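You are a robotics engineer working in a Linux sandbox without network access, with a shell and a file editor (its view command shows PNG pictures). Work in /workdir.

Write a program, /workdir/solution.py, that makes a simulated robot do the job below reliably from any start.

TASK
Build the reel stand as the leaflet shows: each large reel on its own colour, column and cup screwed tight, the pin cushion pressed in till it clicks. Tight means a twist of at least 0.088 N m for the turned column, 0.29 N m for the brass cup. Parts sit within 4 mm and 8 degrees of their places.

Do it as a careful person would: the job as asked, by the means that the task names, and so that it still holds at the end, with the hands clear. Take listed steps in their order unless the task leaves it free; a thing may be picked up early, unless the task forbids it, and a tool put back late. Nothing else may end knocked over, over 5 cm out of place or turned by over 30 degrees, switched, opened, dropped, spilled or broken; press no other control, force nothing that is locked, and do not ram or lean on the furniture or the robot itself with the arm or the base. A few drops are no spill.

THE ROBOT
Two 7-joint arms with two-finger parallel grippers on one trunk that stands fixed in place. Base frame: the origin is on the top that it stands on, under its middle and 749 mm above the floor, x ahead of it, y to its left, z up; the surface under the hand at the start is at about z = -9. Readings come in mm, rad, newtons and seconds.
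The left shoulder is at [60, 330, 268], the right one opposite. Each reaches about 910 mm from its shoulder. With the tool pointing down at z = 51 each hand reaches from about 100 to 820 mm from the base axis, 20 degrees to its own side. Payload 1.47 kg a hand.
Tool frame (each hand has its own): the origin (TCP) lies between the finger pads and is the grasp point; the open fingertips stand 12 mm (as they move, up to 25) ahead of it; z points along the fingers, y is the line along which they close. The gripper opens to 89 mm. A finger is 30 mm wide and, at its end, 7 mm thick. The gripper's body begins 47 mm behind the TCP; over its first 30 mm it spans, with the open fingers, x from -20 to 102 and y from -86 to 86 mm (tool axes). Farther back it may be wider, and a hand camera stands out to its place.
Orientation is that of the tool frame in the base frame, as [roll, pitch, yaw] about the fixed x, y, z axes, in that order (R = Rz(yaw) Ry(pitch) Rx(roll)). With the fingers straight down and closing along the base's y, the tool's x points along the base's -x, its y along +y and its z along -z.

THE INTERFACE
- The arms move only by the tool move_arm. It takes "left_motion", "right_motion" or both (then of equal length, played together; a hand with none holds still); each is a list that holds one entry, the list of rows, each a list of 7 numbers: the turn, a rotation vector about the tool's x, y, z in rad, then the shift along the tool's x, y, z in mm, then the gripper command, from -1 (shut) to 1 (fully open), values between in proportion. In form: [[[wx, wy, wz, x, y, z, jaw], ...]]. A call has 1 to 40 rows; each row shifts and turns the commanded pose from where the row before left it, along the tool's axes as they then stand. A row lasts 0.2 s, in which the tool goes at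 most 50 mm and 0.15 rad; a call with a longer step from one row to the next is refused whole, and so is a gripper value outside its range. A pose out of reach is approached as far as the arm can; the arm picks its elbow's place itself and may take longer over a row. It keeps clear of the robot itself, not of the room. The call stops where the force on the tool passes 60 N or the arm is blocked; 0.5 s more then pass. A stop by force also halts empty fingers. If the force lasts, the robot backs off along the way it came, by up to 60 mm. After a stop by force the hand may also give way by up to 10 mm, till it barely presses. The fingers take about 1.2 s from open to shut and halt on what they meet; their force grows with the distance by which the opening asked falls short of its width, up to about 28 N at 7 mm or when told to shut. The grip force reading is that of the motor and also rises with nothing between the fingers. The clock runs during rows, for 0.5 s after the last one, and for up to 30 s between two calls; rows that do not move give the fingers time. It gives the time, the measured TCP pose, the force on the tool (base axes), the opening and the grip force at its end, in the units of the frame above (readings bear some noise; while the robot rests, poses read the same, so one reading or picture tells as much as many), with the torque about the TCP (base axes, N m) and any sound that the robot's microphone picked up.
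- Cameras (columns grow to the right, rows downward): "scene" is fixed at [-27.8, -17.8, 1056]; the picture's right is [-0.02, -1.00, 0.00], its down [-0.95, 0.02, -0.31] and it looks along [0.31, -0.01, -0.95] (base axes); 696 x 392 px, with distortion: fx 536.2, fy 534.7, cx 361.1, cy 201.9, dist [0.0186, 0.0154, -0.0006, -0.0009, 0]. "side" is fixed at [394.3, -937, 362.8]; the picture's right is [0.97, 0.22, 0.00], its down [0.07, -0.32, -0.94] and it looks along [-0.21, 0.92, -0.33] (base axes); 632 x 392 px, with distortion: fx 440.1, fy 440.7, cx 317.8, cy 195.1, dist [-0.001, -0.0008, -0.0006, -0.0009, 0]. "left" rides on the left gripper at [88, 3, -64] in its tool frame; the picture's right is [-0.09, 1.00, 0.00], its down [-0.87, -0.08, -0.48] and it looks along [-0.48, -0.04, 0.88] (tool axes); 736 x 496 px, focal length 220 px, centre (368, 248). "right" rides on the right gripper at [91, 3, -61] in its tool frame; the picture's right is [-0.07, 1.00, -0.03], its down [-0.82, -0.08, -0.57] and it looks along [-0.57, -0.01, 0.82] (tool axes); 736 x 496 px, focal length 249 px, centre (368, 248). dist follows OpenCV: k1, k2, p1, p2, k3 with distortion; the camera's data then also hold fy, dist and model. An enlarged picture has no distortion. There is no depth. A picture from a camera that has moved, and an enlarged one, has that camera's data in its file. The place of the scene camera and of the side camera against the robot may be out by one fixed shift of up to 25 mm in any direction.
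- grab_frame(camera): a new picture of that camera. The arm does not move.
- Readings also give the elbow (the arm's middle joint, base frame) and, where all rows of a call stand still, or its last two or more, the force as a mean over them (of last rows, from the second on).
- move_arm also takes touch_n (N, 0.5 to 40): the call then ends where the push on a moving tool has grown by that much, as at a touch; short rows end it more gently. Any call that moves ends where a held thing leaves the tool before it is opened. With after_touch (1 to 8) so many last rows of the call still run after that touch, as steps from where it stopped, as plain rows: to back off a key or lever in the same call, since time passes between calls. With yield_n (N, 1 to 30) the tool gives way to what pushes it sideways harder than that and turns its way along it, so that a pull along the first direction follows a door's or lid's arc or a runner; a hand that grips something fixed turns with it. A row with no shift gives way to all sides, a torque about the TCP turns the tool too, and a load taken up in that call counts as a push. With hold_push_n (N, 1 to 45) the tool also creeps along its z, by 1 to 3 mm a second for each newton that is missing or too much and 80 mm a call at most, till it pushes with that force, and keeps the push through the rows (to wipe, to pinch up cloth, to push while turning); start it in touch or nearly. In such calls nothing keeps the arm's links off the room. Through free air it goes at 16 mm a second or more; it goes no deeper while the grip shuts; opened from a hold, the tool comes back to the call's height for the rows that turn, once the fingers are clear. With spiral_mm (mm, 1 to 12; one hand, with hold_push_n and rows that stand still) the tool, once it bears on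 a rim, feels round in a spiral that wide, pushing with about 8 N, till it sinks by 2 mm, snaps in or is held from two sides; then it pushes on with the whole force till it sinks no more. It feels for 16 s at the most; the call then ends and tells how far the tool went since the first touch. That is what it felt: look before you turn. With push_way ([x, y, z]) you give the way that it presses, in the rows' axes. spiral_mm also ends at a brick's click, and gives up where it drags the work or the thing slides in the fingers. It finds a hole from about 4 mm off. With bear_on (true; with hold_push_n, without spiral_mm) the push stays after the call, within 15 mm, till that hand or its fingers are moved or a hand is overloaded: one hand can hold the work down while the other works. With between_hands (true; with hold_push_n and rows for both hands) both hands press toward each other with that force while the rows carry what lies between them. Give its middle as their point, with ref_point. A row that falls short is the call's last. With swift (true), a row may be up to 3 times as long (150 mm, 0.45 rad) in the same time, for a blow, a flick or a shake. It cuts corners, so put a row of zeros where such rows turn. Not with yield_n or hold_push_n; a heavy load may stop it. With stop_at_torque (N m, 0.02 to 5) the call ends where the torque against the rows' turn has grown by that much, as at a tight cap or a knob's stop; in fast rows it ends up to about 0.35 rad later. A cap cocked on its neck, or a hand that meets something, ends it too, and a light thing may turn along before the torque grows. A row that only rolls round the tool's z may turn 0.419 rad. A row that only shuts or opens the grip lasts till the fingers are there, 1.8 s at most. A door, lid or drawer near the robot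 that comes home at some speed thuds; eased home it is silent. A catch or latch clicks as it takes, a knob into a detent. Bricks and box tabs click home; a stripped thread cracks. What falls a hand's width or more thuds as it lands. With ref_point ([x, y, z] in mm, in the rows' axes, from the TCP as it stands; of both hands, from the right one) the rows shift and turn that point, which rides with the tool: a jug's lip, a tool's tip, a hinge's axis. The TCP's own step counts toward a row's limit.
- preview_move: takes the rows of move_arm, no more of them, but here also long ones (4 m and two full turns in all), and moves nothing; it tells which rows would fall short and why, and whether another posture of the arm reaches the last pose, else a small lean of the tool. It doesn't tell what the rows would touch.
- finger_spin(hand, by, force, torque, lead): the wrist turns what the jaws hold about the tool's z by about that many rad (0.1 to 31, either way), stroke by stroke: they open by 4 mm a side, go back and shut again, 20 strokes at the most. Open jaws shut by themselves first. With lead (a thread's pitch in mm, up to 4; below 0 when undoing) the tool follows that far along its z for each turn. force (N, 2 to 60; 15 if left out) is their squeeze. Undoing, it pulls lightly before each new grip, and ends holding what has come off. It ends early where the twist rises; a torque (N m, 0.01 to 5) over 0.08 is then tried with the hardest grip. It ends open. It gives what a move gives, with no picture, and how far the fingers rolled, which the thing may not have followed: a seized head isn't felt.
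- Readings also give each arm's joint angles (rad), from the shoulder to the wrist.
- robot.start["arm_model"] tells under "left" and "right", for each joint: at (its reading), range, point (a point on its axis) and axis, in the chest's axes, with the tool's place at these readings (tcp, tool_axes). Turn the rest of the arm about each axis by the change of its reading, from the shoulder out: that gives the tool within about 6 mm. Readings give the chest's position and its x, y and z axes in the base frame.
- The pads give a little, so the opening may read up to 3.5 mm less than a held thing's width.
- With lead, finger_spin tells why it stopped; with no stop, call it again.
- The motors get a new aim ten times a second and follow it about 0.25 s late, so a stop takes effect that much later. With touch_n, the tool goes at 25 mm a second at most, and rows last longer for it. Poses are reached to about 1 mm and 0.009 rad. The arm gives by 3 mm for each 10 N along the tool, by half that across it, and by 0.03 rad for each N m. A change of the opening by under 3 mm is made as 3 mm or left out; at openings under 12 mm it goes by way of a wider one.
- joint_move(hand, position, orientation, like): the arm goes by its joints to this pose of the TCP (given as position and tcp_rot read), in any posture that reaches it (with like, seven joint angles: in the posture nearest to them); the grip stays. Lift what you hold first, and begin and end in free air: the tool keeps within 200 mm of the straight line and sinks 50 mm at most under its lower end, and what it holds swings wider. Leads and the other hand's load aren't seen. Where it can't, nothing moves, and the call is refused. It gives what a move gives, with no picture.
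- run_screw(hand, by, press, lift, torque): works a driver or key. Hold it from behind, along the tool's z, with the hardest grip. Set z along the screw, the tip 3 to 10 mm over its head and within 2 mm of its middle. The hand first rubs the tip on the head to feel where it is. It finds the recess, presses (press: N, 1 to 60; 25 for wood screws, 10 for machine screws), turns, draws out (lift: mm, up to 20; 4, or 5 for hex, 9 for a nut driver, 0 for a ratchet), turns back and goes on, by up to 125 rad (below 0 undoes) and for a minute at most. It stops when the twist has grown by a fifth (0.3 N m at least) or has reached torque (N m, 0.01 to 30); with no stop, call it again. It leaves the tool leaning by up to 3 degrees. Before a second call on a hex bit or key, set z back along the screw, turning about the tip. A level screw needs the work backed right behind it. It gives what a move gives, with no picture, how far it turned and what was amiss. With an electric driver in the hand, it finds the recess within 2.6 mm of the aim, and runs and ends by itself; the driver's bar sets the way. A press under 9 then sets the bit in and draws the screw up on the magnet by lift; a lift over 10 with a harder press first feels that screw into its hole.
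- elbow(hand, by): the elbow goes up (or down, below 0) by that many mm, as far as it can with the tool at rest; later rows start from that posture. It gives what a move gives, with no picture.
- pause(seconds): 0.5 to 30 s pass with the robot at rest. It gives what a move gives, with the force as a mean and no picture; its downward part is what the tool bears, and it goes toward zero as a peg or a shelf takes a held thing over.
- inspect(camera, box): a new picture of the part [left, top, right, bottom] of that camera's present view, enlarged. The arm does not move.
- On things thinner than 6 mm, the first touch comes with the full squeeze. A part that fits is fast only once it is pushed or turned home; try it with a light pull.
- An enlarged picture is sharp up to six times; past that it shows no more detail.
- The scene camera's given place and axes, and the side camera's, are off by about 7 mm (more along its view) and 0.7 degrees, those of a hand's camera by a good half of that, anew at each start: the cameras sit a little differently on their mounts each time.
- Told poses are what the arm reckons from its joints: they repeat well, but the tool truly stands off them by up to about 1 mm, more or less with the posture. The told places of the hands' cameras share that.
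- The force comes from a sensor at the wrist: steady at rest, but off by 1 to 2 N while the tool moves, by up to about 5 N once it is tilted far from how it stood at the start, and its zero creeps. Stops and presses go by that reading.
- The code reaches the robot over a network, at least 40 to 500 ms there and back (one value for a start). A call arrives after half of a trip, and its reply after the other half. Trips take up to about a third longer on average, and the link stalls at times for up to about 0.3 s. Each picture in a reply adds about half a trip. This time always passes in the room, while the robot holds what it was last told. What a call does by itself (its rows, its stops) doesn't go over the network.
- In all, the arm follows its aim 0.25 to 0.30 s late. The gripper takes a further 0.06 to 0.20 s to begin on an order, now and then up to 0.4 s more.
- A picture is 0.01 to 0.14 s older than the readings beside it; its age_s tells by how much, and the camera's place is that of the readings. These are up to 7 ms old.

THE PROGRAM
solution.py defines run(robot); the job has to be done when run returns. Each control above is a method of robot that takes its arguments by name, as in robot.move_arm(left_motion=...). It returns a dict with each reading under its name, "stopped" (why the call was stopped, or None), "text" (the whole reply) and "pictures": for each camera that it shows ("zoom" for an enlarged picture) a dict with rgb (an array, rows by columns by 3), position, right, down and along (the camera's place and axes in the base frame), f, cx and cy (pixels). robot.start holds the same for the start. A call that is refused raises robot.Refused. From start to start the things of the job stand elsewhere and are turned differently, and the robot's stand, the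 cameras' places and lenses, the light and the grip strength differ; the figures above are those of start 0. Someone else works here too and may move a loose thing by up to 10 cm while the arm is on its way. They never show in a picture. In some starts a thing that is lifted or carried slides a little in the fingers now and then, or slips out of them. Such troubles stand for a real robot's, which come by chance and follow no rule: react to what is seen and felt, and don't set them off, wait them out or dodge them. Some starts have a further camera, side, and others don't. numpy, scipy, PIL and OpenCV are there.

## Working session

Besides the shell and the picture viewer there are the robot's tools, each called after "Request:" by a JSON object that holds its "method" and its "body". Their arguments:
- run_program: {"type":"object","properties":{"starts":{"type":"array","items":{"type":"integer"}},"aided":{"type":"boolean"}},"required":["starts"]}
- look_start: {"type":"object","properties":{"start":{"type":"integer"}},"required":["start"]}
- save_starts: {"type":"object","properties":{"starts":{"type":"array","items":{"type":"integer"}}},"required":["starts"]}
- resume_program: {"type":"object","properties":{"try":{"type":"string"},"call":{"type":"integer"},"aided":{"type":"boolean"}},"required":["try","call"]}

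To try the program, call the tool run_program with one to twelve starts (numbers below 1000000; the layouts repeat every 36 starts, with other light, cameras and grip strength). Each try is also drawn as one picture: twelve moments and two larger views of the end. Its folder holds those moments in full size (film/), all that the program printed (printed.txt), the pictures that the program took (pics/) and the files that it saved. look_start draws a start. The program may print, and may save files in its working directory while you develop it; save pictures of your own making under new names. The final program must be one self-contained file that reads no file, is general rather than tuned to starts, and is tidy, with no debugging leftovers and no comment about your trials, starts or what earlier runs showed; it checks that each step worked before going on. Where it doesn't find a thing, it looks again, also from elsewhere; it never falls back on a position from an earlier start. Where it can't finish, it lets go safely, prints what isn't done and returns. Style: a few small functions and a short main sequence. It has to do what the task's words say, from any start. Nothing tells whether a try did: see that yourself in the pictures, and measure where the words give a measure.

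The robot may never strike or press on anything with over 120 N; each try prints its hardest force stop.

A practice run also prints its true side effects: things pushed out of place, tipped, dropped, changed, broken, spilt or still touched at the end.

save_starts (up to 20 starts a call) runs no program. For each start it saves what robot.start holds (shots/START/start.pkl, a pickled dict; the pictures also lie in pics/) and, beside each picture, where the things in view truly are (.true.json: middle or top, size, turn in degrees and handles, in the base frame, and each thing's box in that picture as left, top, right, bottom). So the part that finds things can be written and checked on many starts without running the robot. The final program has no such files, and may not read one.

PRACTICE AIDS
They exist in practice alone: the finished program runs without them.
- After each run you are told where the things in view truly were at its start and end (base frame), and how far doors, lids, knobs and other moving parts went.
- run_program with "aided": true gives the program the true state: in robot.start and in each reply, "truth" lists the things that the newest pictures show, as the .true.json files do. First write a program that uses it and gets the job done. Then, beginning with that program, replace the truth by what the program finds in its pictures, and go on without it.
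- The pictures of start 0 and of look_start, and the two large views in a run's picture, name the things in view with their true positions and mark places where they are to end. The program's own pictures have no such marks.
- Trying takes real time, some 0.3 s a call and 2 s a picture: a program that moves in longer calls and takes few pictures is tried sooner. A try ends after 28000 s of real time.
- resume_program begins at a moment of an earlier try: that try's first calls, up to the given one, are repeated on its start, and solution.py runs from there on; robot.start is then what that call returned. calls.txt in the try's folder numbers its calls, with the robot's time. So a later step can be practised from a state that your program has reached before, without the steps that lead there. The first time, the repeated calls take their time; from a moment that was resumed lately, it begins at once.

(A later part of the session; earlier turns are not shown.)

Request:
{"method": "run_program", "body": {"starts": [184,198,209,215,210,204,213,200], "aided": true}}

```text
start 184: the program ran to its end; ended at 1482 s after 1020 calls; force stops 0; side effects: none; picture: runs/027_start184/film.png
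truly, at the start (base frame, mm): reel stand base middle [182.0, 133.0, 23.0], turned 154.0 degrees; large red reel middle [72.0, -71.0, 18.0], turned 32.0 degrees; large yellow reel middle [151.0, 518.0, 18.0], turned 35.0 degrees; large green reel middle [386.0, -205.0, 18.0], turned 32.0 degrees; large blue reel middle [120.0, -123.0, 18.0], turned 95.0 degrees; large pink reel middle [446.0, 376.0, 18.0], turned 145.0 degrees; upper tier middle [308.0, -117.0, 9.0], turned -82.0 degrees; brass pin middle [241.0, 451.0, 23.0], turned 50.0 degrees; small white reel middle [345.0, 190.0, 10.0], turned -152.0 degrees; brass pin middle [235.0, 415.0, 23.0], turned 82.0 degrees; small white reel middle [92.0, 251.0, 10.0], turned -77.0 degrees; brass pin middle [228.0, 379.0, 23.0], turned -73.0 degrees; small white reel middle [360.0, 61.0, 10.0], turned 10.0 degrees; brass pin middle [222.0, 343.0, 23.0], turned -156.0 degrees; small white reel middle [258.0, -209.0, 10.0], turned -100.0 degrees; turned column middle [417.0, -96.0, 10.0], turned -87.0 degrees
truly, at the end (base frame, mm): reel stand base middle [184.0, 125.0, 23.0], turned 148.0 degrees; large red reel middle [216.0, 176.0, 36.0], turned 143.0 degrees; large yellow reel middle [145.0, 172.0, 36.0], turned 0.0 degrees; large green reel middle [128.0, 101.0, 36.0], turned 75.0 degrees; large blue reel middle [188.0, 64.0, 36.0], turned 106.0 degrees; large pink reel middle [243.0, 111.0, 36.0], turned 131.0 degrees; upper tier middle [184.0, 125.0, 101.0], turned -28.0 degrees; brass pin middle [224.0, 104.0, 112.0], turned -133.0 degrees; small white reel middle [205.0, 164.0, 117.0], turned -85.0 degrees; brass pin middle [163.0, 86.0, 112.0], turned 113.0 degrees; small white reel middle [92.0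, 251.0, 10.0], turned -77.0 degrees; brass pin middle [144.0, 146.0, 112.0], turned -77.0 degrees; small white reel middle [144.0, 146.0, 117.0], turned 18.0 degrees; brass pin middle [205.0, 165.0, 112.0], turned 51.0 degrees; small white reel middle [164.0, 87.0, 117.0], turned -39.0 degrees; turned column middle [184.0, 125.0, 70.0], turned -141.0 degrees
small reel: no hand can get at the small reel
small reel: no hand can get at the small reel
small reel: no hand can get at the small reel
small reel: no hand can get at the small reel
small reel: the small reel is not to be seen
small reel: the small reel is not where it was seen
small reel: the small reel is not where it was seen
small reel: the small reel is not to be seen
Stopped, as the small reel could not be fitted. Not done: small reel, cushion.

start 198: the program ran to its end; ended at 1137 s after 821 calls; force stops 0; side effects: none; picture: runs/027_start198/film.png
truly, at the start (base frame, mm): reel stand base middle [246.0, 176.0, 24.0], turned -88.0 degrees; large red reel middle [384.0, 418.0, 19.0], turned -30.0 degrees; large yellow reel middle [417.0, 306.0, 19.0], turned -87.0 degrees; large green reel middle [175.0, 313.0, 19.0], turned -89.0 degrees; large blue reel middle [73.0, 208.0, 19.0], turned -7.0 degrees; large pink reel middle [192.0, 434.0, 19.0], turned 128.0 degrees; upper tier middle [268.0, -5.0, 11.0], turned -66.0 degrees; brass pin middle [404.0, 50.0, 24.0], turned 70.0 degrees; small white reel middle [556.0, -163.0, 12.0], turned -154.0 degrees; brass pin middle [411.0, 15.0, 24.0], turned 26.0 degrees; small white reel middle [271.0, -192.0, 12.0], turned 129.0 degrees; brass pin middle [418.0, -21.0, 24.0], turned -105.0 degrees; small white reel middle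 [361.0, 133.0, 12.0], turned -166.0 degrees; brass pin middle [424.0, -57.0, 24.0], turned -63.0 degrees; small white reel middle [411.0, -275.0, 12.0], turned 68.0 degrees; turned column middle [271.0, 380.0, 12.0], turned 48.0 degrees
truly, at the end (base frame, mm): reel stand base middle [247.0, 175.0, 24.0], turned -93.0 degrees; large red reel middle [187.0, 178.0, 37.0], turned -76.0 degrees; large yellow reel middle [225.0, 118.0, 37.0], turned -92.0 degrees; large green reel middle [294.0, 137.0, 37.0], turned -112.0 degrees; large blue reel middle [297.0, 207.0, 37.0], turned 104.0 degrees; large pink reel middle [231.0, 234.0, 37.0], turned -143.0 degrees; upper tier middle [247.0, 174.0, 102.0], turned -4.0 degrees; brass pin middle [203.0, 177.0, 113.0], turned 107.0 degrees; small white reel middle [291.0, 171.0, 118.0], turned 5.0 degrees; brass pin middle [244.0, 130.0, 113.0], turned 156.0 degrees; small white reel middle [244.0, 130.0, 118.0], turned -167.0 degrees; brass pin middle [291.0, 171.0, 113.0], turned -63.0 degrees; small white reel middle [203.0, 177.0, 118.0], turned -151.0 degrees; brass pin middle [249.0, 219.0, 113.0], turned 60.0 degrees; small white reel middle [249.0, 218.0, 118.0], turned -147.0 degrees; turned column middle [247.0, 175.0, 71.0], turned 66.0 degrees
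The reel stand is built.

start 209: the program ran to its end; ended at 2212 s after 1333 calls; force stops 0; side effects: none; picture: runs/027_start209/film.png
truly, at the start (base frame, mm): reel stand base middle [273.0, 69.0, 27.0], turned 121.0 degrees; large red reel middle [450.0, 71.0, 22.0], turned -116.0 degrees; large yellow reel middle [82.0, 31.0, 22.0], turned 69.0 degrees; large green reel middle [553.0, -235.0, 22.0], turned -94.0 degrees; large blue reel middle [461.0, -40.0, 22.0], turned -46.0 degrees; large pink reel middle [368.0, 240.0, 22.0], turned -10.0 degrees; upper tier middle [281.0, -136.0, 14.0], turned -92.0 degrees; brass pin middle [413.0, -125.0, 27.0], turned 97.0 degrees; small white reel middle [149.0, -262.0, 15.0], turned -163.0 degrees; brass pin middle [404.0, -159.0, 27.0], turned 87.0 degrees; small white reel middle [303.0, -342.0, 15.0], turned 170.0 degrees; brass pin middle [395.0, -193.0, 27.0], turned -156.0 degrees; small white reel middle [553.0, 333.0, 15.0], turned 54.0 degrees; brass pin middle [385.0, -228.0, 27.0], turned 63.0 degrees; small white reel middle [517.0, 232.0, 15.0], turned 74.0 degrees; turned column middle [520.0, 89.0, 15.0], turned -87.0 degrees
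truly, at the end (base frame, mm): reel stand base middle [289.0, 66.0, 27.0], turned 115.0 degrees; large red reel middle [344.0, 91.0, 39.0], turned -76.0 degrees; large yellow reel middle [283.0, 124.0, 39.0], turned 124.0 degrees; large green reel middle [232.0, 78.0, 39.0], turned 56.0 degrees; large blue reel middle [262.0, 15.0, 39.0], turned -56.0 degrees; large pink reel middle [329.0, 23.0, 39.0], turned -79.0 degrees; upper tier middle [290.0, 66.0, 102.0], turned -65.0 degrees; brass pin middle [329.0, 84.0, 113.0], turned 171.0 degrees; small white reel middle [251.0, 47.0, 118.0], turned 168.0 degrees; brass pin middle [272.0, 105.0, 113.0], turned 94.0 degrees; small white reel middle [308.0, 26.0, 118.0], turned -62.0 degrees; brass pin middle [251.0, 48.0, 113.0], turned -67.0 degrees; small white reel middle [273.0, 105.0, 118.0], turned -43.0 degrees; brass pin middle [308.0, 26.0, 113.0], turned 70.0 degrees; small white reel middle [476.0, 160.0, 12.0], turned -57.0 degrees; turned column middle [289.0, 66.0, 72.0], turned -94.0 degrees
column: the views of the base do not agree
column: the views of the base do not agree
column: the views of the base do not agree
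column: the views of the base do not agree
small reel: the fingers did not get hold
The reel stand is built.

start 215: the program ran to its end; ended at 1612 s after 905 calls; force stops 0; side effects: none; picture: runs/027_start215/film.png
truly, at the start (base frame, mm): reel stand base middle [295.0, 9.0, 27.0], turned -92.0 degrees; large red reel middle [110.0, 149.0, 22.0], turned -80.0 degrees; large yellow reel middle [311.0, 180.0, 22.0], turned -59.0 degrees; large green reel middle [184.0, 404.0, 22.0], turned -135.0 degrees; large blue reel middle [342.0, -458.0, 22.0], turned -133.0 degrees; large pink reel middle [155.0, -390.0, 22.0], turned -56.0 degrees; upper tier middle [221.0, -168.0, 14.0], turned 34.0 degrees; brass pin middle [396.0, -135.0, 27.0], turned -139.0 degrees; small white reel middle [212.0, -355.0, 15.0], turned -50.0 degrees; brass pin middle [397.0, -171.0, 27.0], turned 174.0 degrees; small white reel middle [538.0, -358.0, 15.0], turned -131.0 degrees; brass pin middle [399.0, -207.0, 27.0], turned 82.0 degrees; small white reel middle [400.0, 369.0, 15.0], turned 63.0 degrees; brass pin middle [400.0, -244.0, 27.0], turned 5.0 degrees; small white reel middle [411.0, 101.0, 15.0], turned 116.0 degrees; turned column middle [196.0, 253.0, 15.0], turned 170.0 degrees
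truly, at the end (base frame, mm): reel stand base middle [295.0, 10.0, 27.0], turned -93.0 degrees; large red reel middle [235.0, 12.0, 40.0], turned 146.0 degrees; large yellow reel middle [273.0, -47.0, 40.0], turned -139.0 degrees; large green reel middle [342.0, -28.0, 40.0], turned -134.0 degrees; large blue reel middle [345.0, 42.0, 40.0], turned -129.0 degrees; large pink reel middle [279.0, 68.0, 40.0], turned 27.0 degrees; upper tier middle [295.0, 10.0, 104.0], turned 87.0 degrees; brass pin middle [251.0, 12.0, 115.0], turned -91.0 degrees; small white reel middle [293.0, -35.0, 120.0], turned -115.0 degrees; brass pin middle [293.0, -34.0, 115.0], turned -125.0 degrees; small white reel middle [298.0, 54.0, 120.0], turned -95.0 degrees; brass pin middle [339.0, 7.0, 115.0], turned 51.0 degrees; small white reel middle [339.0, 6.0, 120.0], turned 26.0 degrees; brass pin middle [298.0, 54.0, 115.0], turned 66.0 degrees; small white reel middle [251.0, 12.0, 120.0], turned 96.0 degrees; turned column middle [295.0, 10.0, 73.0], turned 82.0 degrees
The reel stand is built.

start 210: the program ran to its end; ended at 1226 s after 811 calls; force stops 0; side effects: none; picture: runs/027_start210/film.png
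truly, at the start (base frame, mm): reel stand base middle [233.0, -126.0, 25.0], turned -133.0 degrees; large red reel middle [348.0, 54.0, 20.0], turned 127.0 degrees; large yellow reel middle [432.0, -444.0, 20.0], turned 68.0 degrees; large green reel middle [451.0, -517.0, 20.0], turned -59.0 degrees; large blue reel middle [220.0, 96.0, 20.0], turned 52.0 degrees; large pink reel middle [216.0, 238.0, 20.0], turned -61.0 degrees; upper tier middle [136.0, -566.0, 12.0], turned 72.0 degrees; brass pin middle [375.0, -319.0, 25.0], turned -123.0 degrees; small white reel middle [392.0, 105.0, 13.0], turned -50.0 degrees; brass pin middle [371.0, -356.0, 25.0], turned -79.0 degrees; small white reel middle [283.0, -428.0, 13.0], turned 172.0 degrees; brass pin middle [367.0, -393.0, 25.0], turned 79.0 degrees; small white reel middle [417.0, -76.0, 13.0], turned 79.0 degrees; brass pin middle [363.0, -431.0, 25.0], turned 44.0 degrees; small white reel middle [520.0, -441.0, 13.0], turned -18.0 degrees; turned column middle [438.0, -157.0, 13.0], turned 55.0 degrees
truly, at the end (base frame, mm): reel stand base middle [241.0, -121.0, 25.0], turned -150.0 degrees; large red reel middle [210.0, -68.0, 39.0], turned 139.0 degrees; large yellow reel middle [180.0, -133.0, 39.0], turned -46.0 degrees; large green reel middle [235.0, -182.0, 39.0], turned 156.0 degrees; large blue reel middle [298.0, -146.0, 39.0], turned 36.0 degrees; large pink reel middle [282.0, -76.0, 39.0], turned -100.0 degrees; upper tier middle [242.0, -121.0, 105.0], turned 30.0 degrees; brass pin middle [219.0, -81.0, 117.0], turned 176.0 degrees; small white reel middle [202.0, -144.0, 122.0], turned 3.0 degrees; brass pin middle [202.0, -144.0, 117.0], turned -38.0 degrees; small white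 reel middle [265.0, -160.0, 122.0], turned 57.0 degrees; brass pin middle [264.0, -161.0, 117.0], turned 25.0 degrees; small white reel middle [220.0, -82.0, 122.0], turned 73.0 degrees; brass pin middle [281.0, -99.0, 117.0], turned 33.0 degrees; small white reel middle [281.0, -98.0, 122.0], turned -75.0 degrees; turned column middle [241.0, -121.0, 73.0], turned 12.0 degrees
The reel stand is built.

start 204: the program ran to its end; ended at 1106 s after 775 calls; force stops 0; side effects: none; picture: runs/027_start204/film.png
truly, at the start (base frame, mm): reel stand base middle [268.0, -90.0, 22.0], turned -105.0 degrees; large red reel middle [380.0, -39.0, 18.0], turned 65.0 degrees; large yellow reel middle [284.0, -459.0, 18.0], turned 99.0 degrees; large green reel middle [448.0, 104.0, 18.0], turned -127.0 degrees; large blue reel middle [284.0, -348.0, 18.0], turned -135.0 degrees; large pink reel middle [272.0, 167.0, 18.0], turned 154.0 degrees; upper tier middle [24.0, -161.0, 10.0], turned -34.0 degrees; brass pin middle [361.0, -275.0, 22.0], turned -58.0 degrees; small white reel middle [139.0, 115.0, 11.0], turned -10.0 degrees; brass pin middle [361.0, -308.0, 22.0], turned 12.0 degrees; small white reel middle [221.0, 67.0, 11.0], turned 119.0 degrees; brass pin middle [361.0, -342.0, 22.0], turned 50.0 degrees; small white reel middle [133.0, -463.0, 11.0], turned 3.0 degrees; brass pin middle [362.0, -376.0, 22.0], turned 36.0 degrees; small white reel middle [240.0, -297.0, 11.0], turned 1.0 degrees; turned column middle [248.0, 283.0, 11.0], turned 175.0 degrees
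truly, at the end (base frame, mm): reel stand base middle [269.0, -89.0, 22.0], turned -105.0 degrees; large red reel middle [215.0, -74.0, 35.0], turned 50.0 degrees; large yellow reel middle [238.0, -136.0, 35.0], turned 51.0 degrees; large green reel middle [304.0, -133.0, 35.0], turned -86.0 degrees; large blue reel middle [322.0, -69.0, 35.0], turned -115.0 degrees; large pink reel middle [266.0, -34.0, 35.0], turned 117.0 degrees; upper tier middle [269.0, -89.0, 94.0], turned -17.0 degrees; brass pin middle [230.0, -77.0, 105.0], turned -74.0 degrees; small white reel middle [258.0, -129.0, 109.0], turned -80.0 degrees; brass pin middle [258.0, -128.0, 105.0], turned 79.0 degrees; small white reel middle [230.0, -77.0, 109.0], turned 30.0 degrees; brass pin middle [308.0, -101.0, 105.0], turned 33.0 degrees; small white reel middle [283.0, -50.0, 109.0], turned -105.0 degrees; brass pin middle [282.0, -50.0, 105.0], turned 132.0 degrees; small white reel middle [309.0, -100.0, 109.0], turned 60.0 degrees; turned column middle [269.0, -89.0, 65.0], turned -101.0 degrees
The reel stand is built.

start 213: the program ran to its end; ended at 1619 s after 1049 calls; force stops 0; side effects: pressed on wall pier with the arm or base; picture: runs/027_start213/film.png
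truly, at the start (base frame, mm): reel stand base middle [271.0, -73.0, 25.0], turned -101.0 degrees; large red reel middle [337.0, 144.0, 20.0], turned 91.0 degrees; large yellow reel middle [325.0, 241.0, 20.0], turned 102.0 degrees; large green reel middle [274.0, -381.0, 20.0], turned -21.0 degrees; large blue reel middle [432.0, -141.0, 20.0], turned -26.0 degrees; large pink reel middle [219.0, 174.0, 20.0], turned 120.0 degrees; upper tier middle [213.0, -256.0, 12.0], turned 70.0 degrees; brass pin middle [423.0, -246.0, 25.0], turned 69.0 degrees; small white reel middle [482.0, -200.0, 13.0], turned -73.0 degrees; brass pin middle [418.0, -281.0, 25.0], turned -135.0 degrees; small white reel middle [151.0, 94.0, 13.0], turned 127.0 degrees; brass pin middle [413.0, -316.0, 25.0], turned -145.0 degrees; small white reel middle [53.0, 226.0, 13.0], turned -162.0 degrees; brass pin middle [408.0, -351.0, 25.0], turned -53.0 degrees; small white reel middle [174.0, -463.0, 13.0], turned -3.0 degrees; turned column middle [428.0, -10.0, 13.0], turned 178.0 degrees
truly, at the end (base frame, mm): reel stand base middle [272.0, -73.0, 25.0], turned -101.0 degrees; large red reel middle [214.0, -62.0, 38.0], turned 99.0 degrees; large yellow reel middle [244.0, -126.0, 38.0], turned 9.0 degrees; large green reel middle [312.0, -116.0, 38.0], turned -79.0 degrees; large blue reel middle [325.0, -49.0, 38.0], turned 50.0 degrees; large pink reel middle [265.0, -16.0, 38.0], turned 58.0 degrees; upper tier middle [272.0, -74.0, 101.0], turned 79.0 degrees; brass pin middle [230.0, -66.0, 111.0], turned 49.0 degrees; small white reel middle [264.0, -116.0, 116.0], turned -48.0 degrees; brass pin middle [264.0, -116.0, 111.0], turned -74.0 degrees; small white reel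 middle [230.0, -65.0, 116.0], turned 116.0 degrees; brass pin middle [314.0, -82.0, 111.0], turned -167.0 degrees; small white reel middle [53.0, 226.0, 13.0], turned -162.0 degrees; brass pin middle [280.0, -31.0, 111.0], turned 42.0 degrees; small white reel middle [315.0, -82.0, 116.0], turned 170.0 degrees; turned column middle [272.0, -73.0, 70.0], turned 154.0 degrees
small reel: stopped in row 1 (left hand): the arm was blocked (forearm on something outside); the commanded pose is now the measured one
small reel: stopped in row 1 (left hand): the arm was blocked (forearm on something outside); the commanded pose is now the measured one
small reel: stopped in row 1 (left hand): the arm was blocked (forearm on something outside); the commanded pose is now the measured one
small reel: stopped in row 1 (left hand): the arm was blocked (forearm on something outside); the commanded pose is now the measured one
small reel: the small reel is not where it was seen
small reel: the small reel is not where it was seen
small reel: the small reel is not to be seen
small reel: the small reel is not to be seen
Stopped, as the small reel could not be fitted. Not done: small reel, cushion.

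start 200: the program ran to its end; ended at 1127 s after 598 calls; force stops 0; side effects: none; picture: runs/027_start200/film.png
truly, at the start (base frame, mm): reel stand base middle [193.0, 145.0, 21.0], turned -166.0 degrees; large red reel middle [42.0, 231.0, 16.0], turned 137.0 degrees; large yellow reel middle [16.0, 79.0, 16.0], turned 127.0 degrees; large green reel middle [326.0, 40.0, 16.0], turned 148.0 degrees; large blue reel middle [346.0, 206.0, 16.0], turned 175.0 degrees; large pink reel middle [359.0, 432.0, 16.0], turned -146.0 degrees; upper tier middle [125.0, -99.0, 9.0], turned 75.0 degrees; brass pin middle [301.0, -34.0, 21.0], turned -53.0 degrees; small white reel middle [328.0, 157.0, 10.0], turned -159.0 degrees; brass pin middle [299.0, -67.0, 21.0], turned -74.0 degrees; small white reel middle [152.0, -318.0, 10.0], turned 117.0 degrees; brass pin middle [297.0, -101.0, 21.0], turned -22.0 degrees; small white reel middle [226.0, -19.0, 10.0], turned -128.0 degrees; brass pin middle [295.0, -134.0, 21.0], turned -136.0 degrees; small white reel middle [442.0, 327.0, 10.0], turned -123.0 degrees; turned column middle [348.0, 308.0, 10.0], turned -68.0 degrees
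truly, at the end (base frame, mm): reel stand base middle [197.0, 149.0, 21.0], turned 108.0 degrees; large red reel middle [42.0, 231.0, 16.0], turned 137.0 degrees; large yellow reel middle [16.0, 79.0, 16.0], turned 127.0 degrees; large green reel middle [326.0, 40.0, 16.0], turned 148.0 degrees; large blue reel middle [346.0, 206.0, 16.0], turned 175.0 degrees; large pink reel middle [359.0, 432.0, 16.0], turned -146.0 degrees; upper tier middle [125.0, -99.0, 9.0], turned 75.0 degrees; brass pin middle [301.0, -34.0, 21.0], turned -53.0 degrees; small white reel middle [328.0, 157.0, 10.0], turned -159.0 degrees; brass pin middle [299.0, -67.0, 21.0], turned -74.0 degrees; small white reel middle [152.0, -318.0, 10.0], turned 117.0 degrees; brass pin middle [297.0, -101.0, 21.0], turned -22.0 degrees; small white reel middle [226.0, -19.0, 10.0], turned -128.0 degrees; brass pin middle [295.0, -134.0, 21.0], turned -136.0 degrees; small white reel middle [442.0, 327.0, 10.0], turned -123.0 degrees; turned column middle [197.0, 149.0, 63.0], turned 36.0 degrees
column: the base is not where it was seen
column: the base is not where it was seen
column: the base is not where it was seen
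column: the base is not where it was seen
column: the base is not where it was seen
column: the base is not where it was seen
column: the base is not where it was seen
Stopped, as the column could not be fitted. Not done: column, large reel, large reel, large reel, large reel, large reel, tier, cup, pin, pin, pin, pin, small reel, small reel, small reel, small reel, cushion.
```

```bash
cd /workdir && grep -h calibrated runs/027*/log.txt | cut -c1-200; awk '$1>=135 && $1<=300' runs/027_start200/log.txt | grep -v "Tz 0.0[012]\? " | sed 's/  */ /g' | cut -c1-130 | head -40; echo; grep -E "PART|FAILED|SPIRAL|HOLD|hold|heard|survey base|seated|inserted|hover|took" runs/027_start209/log.txt | awk '/PART small/{p=1} p' | sed 's/  */ /g'| cut -c1-200
```

```text
91 calibrated s 183.7 [181.9 132.   -5.3   0.    0.   64. ] mount [-4.1 -1.4  4.   0.4  0.  -0.1] [-2.4 -0.4 -0.5  0.3 -0.1  0.1] res [4.6 8.2] views 11.0
97 calibrated s 181.9 [ 246.4  176.    -3.3   -0.    -0.  -178.1] mount [ 0.5  0.8 -0.5 -0.4  0.3 -0.2] [ 2.4 -1.5  2.6  0.1 -0.1  0.2] res [3.7 5.9] views 13.0
94 calibrated s 165.7 [193.7 144.7  -4.6   0.    0.  103.9] mount [-2.7  2.9  0.9 -0.3  0.  -0.1] [ 3.2  1.9 -1.5  0.1 -0.   0.1] res [ 5.  11.2] views 12.0
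103 calibrated s 168.1 [268.  -89.6  -3.1   0.    0.  164.9] mount [-1.   3.3 -0.2 -0.1 -0.1 -0.3] [ 2.7  2.7 -0.5 -0.6 -0.2  0.1] res [4.6 7.8] views 14.0
483 calibrated s 178.4 [273.4  69.4  -0.3   0.    0.   31.2] mount [-1.9  5.3 -3.  -0.   0.2 -0.3] [ 1.4  0.2 -3.2 -0.   0.4  0.3] res [13.4 28.3] views 14.0
97 calibrated s 188.0 [ 233.  -126.3   -2.7    0.     0.   136.5] mount [-1.7 -1.6  3.5  0.   0.3 -0.3] [ 1.6  1.9  3.7 -0.2  0.2  0.1] res [ 6.6 14.5] views 14.0
98 calibrated s 177.0 [271.6 -73.2  -1.4   0.    0.  169.5] mount [-4.9  8.4  5.9  0.1  0.3  0. ] [-1.9  4.3 -4.6  0.4 -0.1 -0. ] res [11.  17.8] views 14.0
97 calibrated s 181.4 [295.2   7.8  -0.6   0.    0.  177.7] mount [-1.1  0.9  4.2 -0.1 -0.3 -0.4] [ 1.3 -0.7  8.4 -0.4 -0.1 -0.1] res [ 7.8 12.6] views 14.0
142 hover the column left [194. 144.8 93. ] tilt 0.00 rank 0 cost 5.4 of 2 ()
143 locate base l q 0.88 at [193.7 144.7 -4.6] moved [-0.3 -0.2] -0.3
149 took 27.2 of 27.6 off [-0.4 -0.2 -0.4]
160 l p [193.4, 144.7, 92.7] j7 0.04 F [-1.6, 0.0, 3.3] Tz -0.01 o 27.2 g 28.2 
171 stroke twist 0.02
177 took 27.2 of 27.6 off [-0.2 -0.2 -0.1]
180 l p [193.9, 144.1, 92.0] j7 1.155 F [-1.1, 1.9, 2.7] Tz -0.01 o 27.2 g 27.9 
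184 l p [194.2, 144.8, 91.8] j7 0.12 F [-2.6, 3.4, 4.6] Tz -0.02 o 27.2 g 28.0 
195 l p [194.0, 143.7, 91.0] j7 -2.726 F [0.1, -4.1, 2.0] Tz -0.01 o 27.2 g 28.2 
195 stroke twist 0.01
201 took 27.5 of 27.6 off [ 0.7 -0.1 0.4]
210 l p [194.1, 144.6, 90.1] j7 -0.394 F [-1.7, 0.4, 3.3] Tz -0.01 o 27.5 g 27.9 
219 stroke twist 0.03
225 took 27.2 of 27.6 off [-0.3 -0.3 -0. ]
226 l p [194.0, 143.7, 89.5] j7 1.7 F [-6.7, 3.3, 10.4] Tz -0.02 o 27.2 g 28.0 
234 l p [194.8, 144.2, 89.1] j7 -0.368 F [1.5, 4.6, 6.4] Tz -0.02 o 27.2 g 27.6 
237 l p [195.2, 143.9, 88.9] j7 -1.152 F [0.6, -0.1, 2.0] Tz 0.06 o 27.2 g 27.7 
239 l p [194.3, 143.7, 88.5] j7 -1.44 F [0.8, 0.0, 0.0] Tz 0.22 o 27.2 g 27.8 
239 stroke twist 0.23
241 done screw
242 FAILED in locate the base is not where it was seen q 0.35
242 FAILED in look_at_stand the base is not where it was seen q 0.35
242 FAILED in check_seated the base is not where it was seen q 0.35
249 done clear_hands
281 hues [0.5 0.2 0.4 0.8 0.7] next [4.2 4.4 4.1 6.7 4. ]
281 survey base [195.2 143.5 90. ] block [298 -84 5]; colum [195 144 63]; large [ 44 230 16]; large [18 79 16]; large [327 39 16];
287 hover the column left [195.2 143.5 142. ] tilt 0.00 rank 0 cost 4.6 of 2 ()
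288 locate base l q 0.91 at [194.3 144.4 -4.6] moved [-1. 0.9] -0.0
292 hover the column left [194.3 144.4 93. ] tilt 0.00 rank 0 cost 6.9 of 2 ()
293 locate base l q 0.88 at [194. 144.1 -4.6] moved [-0.3 -0.3] -0.1
299 took 27.5 of 27.6 off [-0.3 -0.3 0.3]
300 l p [194.1, 144.0, 92.2] j7 2.62 F [-0.3, 0.3, 5.0] Tz 0.37 o 27.2 g 28.0 
300 stroke twist 0.36

1128 PART small reel t 1828.8 cpu 158
1131 hover the small reel left [518.3 229.7 38.1] tilt 0.00 rank 0 cost 2.2 of 238 (0,)
1136 took 24.1 of 24.8 off [-0.3 1.1 -0.5]
1140 hover the small reel's place left [329.1 85.6 142.7] tilt 0.00 rank 0 cost 1.8 of 8 ()
1141 hold small reel TRUE small white d [-0.9 0.2 0.2] tilt 0 x [1. 0.3 0. ]
1147 inserted [ 0.5 0.4 -0.9]
1150 seated small reel q 0.96 [ 0.8 0.5 -0.7 -0. ] TRUE small white d [ 0.4 1.3 -0.6] tilt 0
1150 PART small reel t 1869.5 cpu 163
1153 hover the small reel left [554.2 332.3 38.1] tilt 0.00 rank 0 cost 2.9 of 164 (0,)
1159 FAILED in take the fingers did not get hold q 0.96
1196 survey base [290.7 65.2 27.4] block [ 399 -177 10]; small [510 390 15]; small [ 149 -262 15]; small [ 305 -342 15]; cushi [469 201 15] cpu 198
1202 hover the small reel left [509.7 389.6 38.1] tilt 0.00 rank 0 cost 5.2 of 205 (0,)
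1207 took 24.4 of 24.8 off [ 0.2 -0.7 0.1]
1211 hover the small reel's place left [270.6 103.7 142.1] tilt 0.01 rank 0 cost 1.3 of 6 ()
1212 hold small reel TRUE small white d [-0.4 0.3 1.1] tilt 0 x [ 0.5 -0.9 0. ]
1218 inserted [ 0.6 -0.3 -1.1]
1221 seated small reel q 0.96 [ 0.9 -1.3 -0.1 -0.1] TRUE small white d [ 0.1 -0.5 -0.6] tilt 0
1221 PART small reel t 2012.6 cpu 203
1223 FAILED in glide joint_move was refused: it found no way there; nothing moved q 0.96
1224 FAILED in glide joint_move was refused: it found no way there; nothing moved q 0.96
1225 FAILED in glide joint_move was refused: it found no way there; nothing moved q 0.96
1226 FAILED in glide joint_move was refused: it found no way there; nothing moved q 0.96
1227 FAILED in glide joint_move was refused: it found no way there; nothing moved q 0.96
1228 FAILED in glide joint_move was refused: it found no way there; nothing moved q 0.96
1229 FAILED in glide joint_move was refused: it found no way there; nothing moved q 0.96
1232 hover the small reel left [ 147.3 -264.1 39.9] tilt 0.30 rank 7 cost 7.2 of 98 (-0.3,)
1237 took 24.1 of 24.8 off [-0.5 0.8 0.3]
1241 hover the small reel's place left [249.5 44.8 143.9] tilt 0.30 rank 0 cost 1.7 of 4 ()
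1242 hold small reel TRUE small white d [-1.1 0. 1.2] tilt 0 x [ 0.9 0.3 -0.3]
1248 inserted [-0.4 -1.1 -1.1]
1251 seated small reel q 0.94 [-0.4 -0.2 -1.2 0.1] TRUE small white d [-1.7 -1.3 -0.6] tilt 0
1251 PART small reel t 2060.2 cpu 208
1258 hover the small reel right [ 304.8 -342.2 38.1] tilt 0.00 rank 0 cost 1.9 of 244 (0,)
1263 took 23.1 of 24.8 off [0.1 0.8 0.2]
1267 hover the small reel's place right [311.5 28.3 142. ] tilt 0.00 rank 0 cost 1.7 of 6 ()
1268 hold small reel TRUE small white d [ 1.1 -1.9 -0.4] tilt 0 x [-0.5 0.9 0. ]
1274 inserted [-0.2 -0.2 -0.4]
1277 seated small reel q 0.50 [-0.8 -0.8 -1. -0.2] TRUE small white d [-0.9 -3.1 -0.6] tilt 0
1277 PART cushion t 2106.9 cpu 212
1280 hover the cup right [288.7 67.6 161.9] tilt 0.00 rank 0 cost 4.1 of 2 ()
1287 took 42.8 of 43.6 off [ 0.3 0.8 -0.7]
1299 hover the cushion left [468.5 201.5 35.1] tilt 0.00 rank 0 cost 3.2 of 315 (0,)
1304 took 43.2 of 42.6 off [ 0.3 -0. -0. ]
1308 hover the cushion's place left [289.4 66.8 173.8] tilt 0.01 rank 0 cost 2.7 of 19 ()
1309 hold cushion TRUE small white d [ -16.4 37.9 -105.1] tilt 0 x [ 1. -0.3 0. ]
1315 inserted [-0.4 -0.3 -0.2]
1318 hover the cushion left [291.1 66.3 192.7] tilt 0.00 rank 0 cost 1.3 of 2 ()
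1322 ['heard: snap, thud']
1326 seated cushion q 0.92 [-0.1 -0. -0.6 1. ] TRUE upper tier d [ -0.3 0.4 -51.3] tilt 0
```

```bash
cd /workdir && for s in 184 213; do grep -E "PART|FAILED|short|blocked|hover" runs/027_start$s/log.txt | awk '/PART small/{p++} p>=2' | sed 's/  */ /g'| cut -c1-210 | grep -v "'s place" | head -22; echo; done; grep -hE "FAILED|short" runs/027_start{198,215,210,204}/log.txt | cut -c1-200
```

```text
678 PART small reel t 944.9 cpu 140
682 hover the small reel left [360.3 60.1 33.5] tilt 0.00 rank 0 cost 1.5 of 338 (0,)
702 PART small reel t 978.7 cpu 145
709 hover the small reel right [ 258.3 -210.1 33.5] tilt 0.00 rank 0 cost 2.1 of 333 (0,)
728 PART small reel t 1017.1 cpu 150
736 ["left hand out of reach, approached as far as the arm can: row 3 (row 3: the arm would meet the robot's body; short by 11.0 mm and 0.0 rad)"]
737 ["left hand would fall short: row 1 (row 1: the arm would meet the robot's body; short by 278.0 mm and 0.0 rad; no clear posture reaches the last pose f"]
745 FAILED in glide joint_move was refused: it found no way there; nothing moved q 0.80
746 FAILED in glide joint_move was refused: it found no way there; nothing moved q 0.80
746 FAILED in hover no hand can get at the small reel q 0.80
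747 FAILED in glide joint_move was refused: it found no way there; nothing moved q 0.80
747 FAILED in hover no hand can get at the small reel q 0.80
791 ["left hand out of reach, approached as far as the arm can: row 3 (row 3: the arm would meet the robot's body; short by 10.0 mm and 0.0 rad)"]
792 ["left hand would fall short: row 1 (row 1: the arm would meet the robot's body; short by 277.0 mm and 0.0 rad; no clear posture reaches the last pose f"]
800 FAILED in glide joint_move was refused: it found no way there; nothing moved q 0.26
801 FAILED in glide joint_move was refused: it found no way there; nothing moved q 0.26
801 FAILED in hover no hand can get at the small reel q 0.26
802 FAILED in glide joint_move was refused: it found no way there; nothing moved q 0.26
802 FAILED in hover no hand can get at the small reel q 0.26
844 ["left hand out of reach, approached as far as the arm can: row 3 (row 3: the arm would meet the robot's body; short by 10.0 mm and 0.0 rad)"]
845 ["left hand would fall short: row 1 (row 1: the arm would meet the robot's body; short by 277.0 mm and 0.0 rad; no clear posture reaches the last pose f"]
853 FAILED in glide joint_move was refused: it found no way there; nothing moved q 0.36

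694 PART small reel t 997.2 cpu 107
703 hover the small reel right [ 483.2 -201.4 36.9] tilt 0.00 rank 0 cost 2.1 of 273 (0,)
723 PART small reel t 1041.1 cpu 112
728 FAILED in glide joint_move was refused: it found no way there; nothing moved q 0.91
731 l p [58.3, 222.5, 400.3] j7 0.192 F [1.3, 0.1, -0.6] Tz 0.06 o 34.5 g 0.0 the arm was blocked (forearm on somethi
731 FAILED in glide stopped in row 1 (left hand): the arm was blocked (forearm on something outside); the commanded pose is now the measured one q 0.91
731 FAILED in hover stopped in row 1 (left hand): the arm was blocked (forearm on something outside); the commanded pose is now the measured one q 0.91
772 hover the small reel right [ 172.4 -463.7 38.7] tilt 0.30 rank 0 cost 7.3 of 56 (-0.3,)
793 PART small reel t 1158.3 cpu 148
799 l p [56.9, 223.4, 400.1] j7 0.021 F [2.1, -0.4, -0.8] Tz 0.09 o 88.8 g 0.0 the arm was blocked (forearm on somethi
799 FAILED in glide stopped in row 1 (left hand): the arm was blocked (forearm on something outside); the commanded pose is now the measured one q 0.88
799 FAILED in hover stopped in row 1 (left hand): the arm was blocked (forearm on something outside); the commanded pose is now the measured one q 0.88
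841 l p [56.2, 223.0, 400.2] j7 0.016 F [2.0, -0.6, -0.5] Tz 0.07 o 88.8 g 0.1 the arm was blocked (forearm on somethi
841 FAILED in glide stopped in row 1 (left hand): the arm was blocked (forearm on something outside); the commanded pose is now the measured one q 0.44
841 FAILED in hover stopped in row 1 (left hand): the arm was blocked (forearm on something outside); the commanded pose is now the measured one q 0.44
882 l p [56.2, 223.2, 400.0] j7 0.017 F [2.0, -0.2, -0.4] Tz 0.1 o 88.8 g 0.0 the arm was blocked (forearm on somethi
882 FAILED in glide stopped in row 1 (left hand): the arm was blocked (forearm on something outside); the commanded pose is now the measured one q 0.36
882 FAILED in hover stopped in row 1 (left hand): the arm was blocked (forearm on something outside); the commanded pose is now the measured one q 0.36
923 hover the small reel right [ 472.6 -524.9 26.4] tilt 0.00 rank 0 cost 21.8 of 2 (-1.5707963267948966,)
924 FAILED in locate the small reel is not where it was seen q 0.14
967 hover the small reel right [ 509.4 -663.1 26.4] tilt 0.00 rank 0 cost 21.9 of 2 (-1.5707963267948966,)
968 FAILED in locate the small reel is not where it was seen q 0.28

97 FAILED in hover no hand can get at the column q 0.34
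341 FAILED in glide joint_move was refused: it found no way there; nothing moved q 0.97
342 FAILED in glide joint_move was refused: it found no way there; nothing moved q 0.97
343 FAILED in glide joint_move was refused: it found no way there; nothing moved q 0.97
725 FAILED in glide the hand has no clear way q 0.93
725 FAILED in glide the hand has no clear way q 0.93
725 FAILED in glide the hand has no clear way q 0.93
725 FAILED in glide the hand has no clear way q 0.93
725 FAILED in glide the hand has no clear way q 0.93
725 FAILED in glide the hand has no clear way q 0.93
725 FAILED in glide the hand has no clear way q 0.93
256 FAILED in glide joint_move was refused: it found no way there; nothing moved q 0.94
263 FAILED in glide joint_move was refused: it found no way there; nothing moved q 0.94
264 FAILED in glide joint_move was refused: it found no way there; nothing moved q 0.94
270 FAILED in glide joint_move was refused: it found no way there; nothing moved q 0.94
386     ["left hand would fall short: row 1 (row 1: the arm would meet the robot's body; short by 62.0 mm and 0.0 rad; no clear posture reaches the last pose fr"]
389     ["left hand would fall short: row 1 (row 1: the arm would meet the robot's body; short by 63.0 mm and 0.0 rad; no clear posture reaches the last pose fr"]
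391 FAILED in glide joint_move was refused: it found no way there; nothing moved q 0.96
396     ["left hand would fall short: row 1 (row 1: the arm would meet the robot's body; short by 60.0 mm and 0.0 rad; no clear posture reaches the last pose fr"]
406     ["right hand would fall short: row 1 (row 1: the arm would meet the robot's body; short by 57.0 mm and 0.0 rad; no clear posture reaches the last pose f"]
415     ["left hand would fall short: row 1 (row 1: the arm would meet the robot's body; short by 59.0 mm and 0.0 rad; no clear posture reaches the last pose fr"]
418     ["left hand would fall short: row 1 (row 1: the arm would meet the robot's body; short by 61.0 mm and 0.0 rad; no clear posture reaches the last pose fr"]
422     ["left hand would fall short: row 1 (row 1: the arm would meet the robot's body; short by 58.0 mm and 0.0 rad; no clear posture reaches the last pose fr"]
430     ["right hand would fall short: row 1 (row 1: the arm would meet the robot's body; short by 59.0 mm and 0.0 rad; no clear posture reaches the last pose f"]
434     ["right hand would fall short: row 1 (row 1: the arm would meet the robot's body; short by 52.0 mm and 0.0 rad; no clear posture reaches the last pose f"]
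437     ["right hand would fall short: row 1 (row 1: the arm would meet the robot's body; short by 60.0 mm and 0.0 rad; no clear posture reaches the last pose f"]
441     ["right hand would fall short: row 1 (row 1: the arm would meet the robot's body; short by 63.0 mm and 0.0 rad; no clear posture reaches the last pose f"]
450     ["left hand would fall short: row 1 (row 1: the arm would meet the robot's body; short by 60.0 mm and 0.0 rad; no clear posture reaches the last pose fr"]
451     ['left hand out of reach, approached as far as the arm can: row 6 (row 6: the arm would meet the other arm; short by 12.0 mm and 0.0 rad)']
454     ["left hand would fall short: row 1 (row 1: the arm would meet the robot's body; short by 63.0 mm and 0.0 rad; no clear posture reaches the last pose fr"]
456 FAILED in glide joint_move was refused: it found no way there; nothing moved q 0.96
356 FAILED in glide joint_move was refused: it found no way there; nothing moved q 0.94
357 FAILED in glide joint_move was refused: it found no way there; nothing moved q 0.94
359 FAILED in glide joint_move was refused: it found no way there; nothing moved q 0.94
360 FAILED in glide joint_move was refused: it found no way there; nothing moved q 0.94
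361 FAILED in glide joint_move was refused: it found no way there; nothing moved q 0.94
362 FAILED in glide joint_move was refused: it found no way there; nothing moved q 0.94
363 FAILED in glide joint_move was refused: it found no way there; nothing moved q 0.94
364 FAILED in glide joint_move was refused: it found no way there; nothing moved q 0.94
365 FAILED in glide joint_move was refused: it found no way there; nothing moved q 0.94
366 FAILED in glide joint_move was refused: it found no way there; nothing moved q 0.94
367 FAILED in glide joint_move was refused: it found no way there; nothing moved q 0.94
368 FAILED in glide joint_move was refused: it found no way there; nothing moved q 0.94
369 FAILED in glide joint_move was refused: it found no way there; nothing moved q 0.94
370 FAILED in glide joint_move was refused: it found no way there; nothing moved q 0.94
371 FAILED in glide joint_move was refused: it found no way there; nothing moved q 0.94
372 FAILED in glide joint_move was refused: it found no way there; nothing moved q 0.94
373 FAILED in glide joint_move was refused: it found no way there; nothing moved q 0.94
374 FAILED in glide joint_move was refused: it found no way there; nothing moved q 0.94
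375 FAILED in glide joint_move was refused: it found no way there; nothing moved q 0.94
376 FAILED in glide joint_move was refused: it found no way there; nothing moved q 0.94
377 FAILED in glide joint_move was refused: it found no way there; nothing moved q 0.94
378 FAILED in glide joint_move was refused: it found no way there; nothing moved q 0.94
379 FAILED in glide joint_move was refused: it found no way there; nothing moved q 0.94
390 FAILED in glide joint_move was refused: it found no way there; nothing moved q 0.96
391     ['left hand out of reach, approached as far as the arm can: row 1 (row 1: the arm would meet the other arm; short by 21.0 mm and 0.0 rad)']
642 FAILED in glide joint_move was refused: it found no way there; nothing moved q 0.84
643 FAILED in glide joint_move was refused: it found no way there; nothing moved q 0.84
644 FAILED in glide joint_move was refused: it found no way there; nothing moved q 0.84
```

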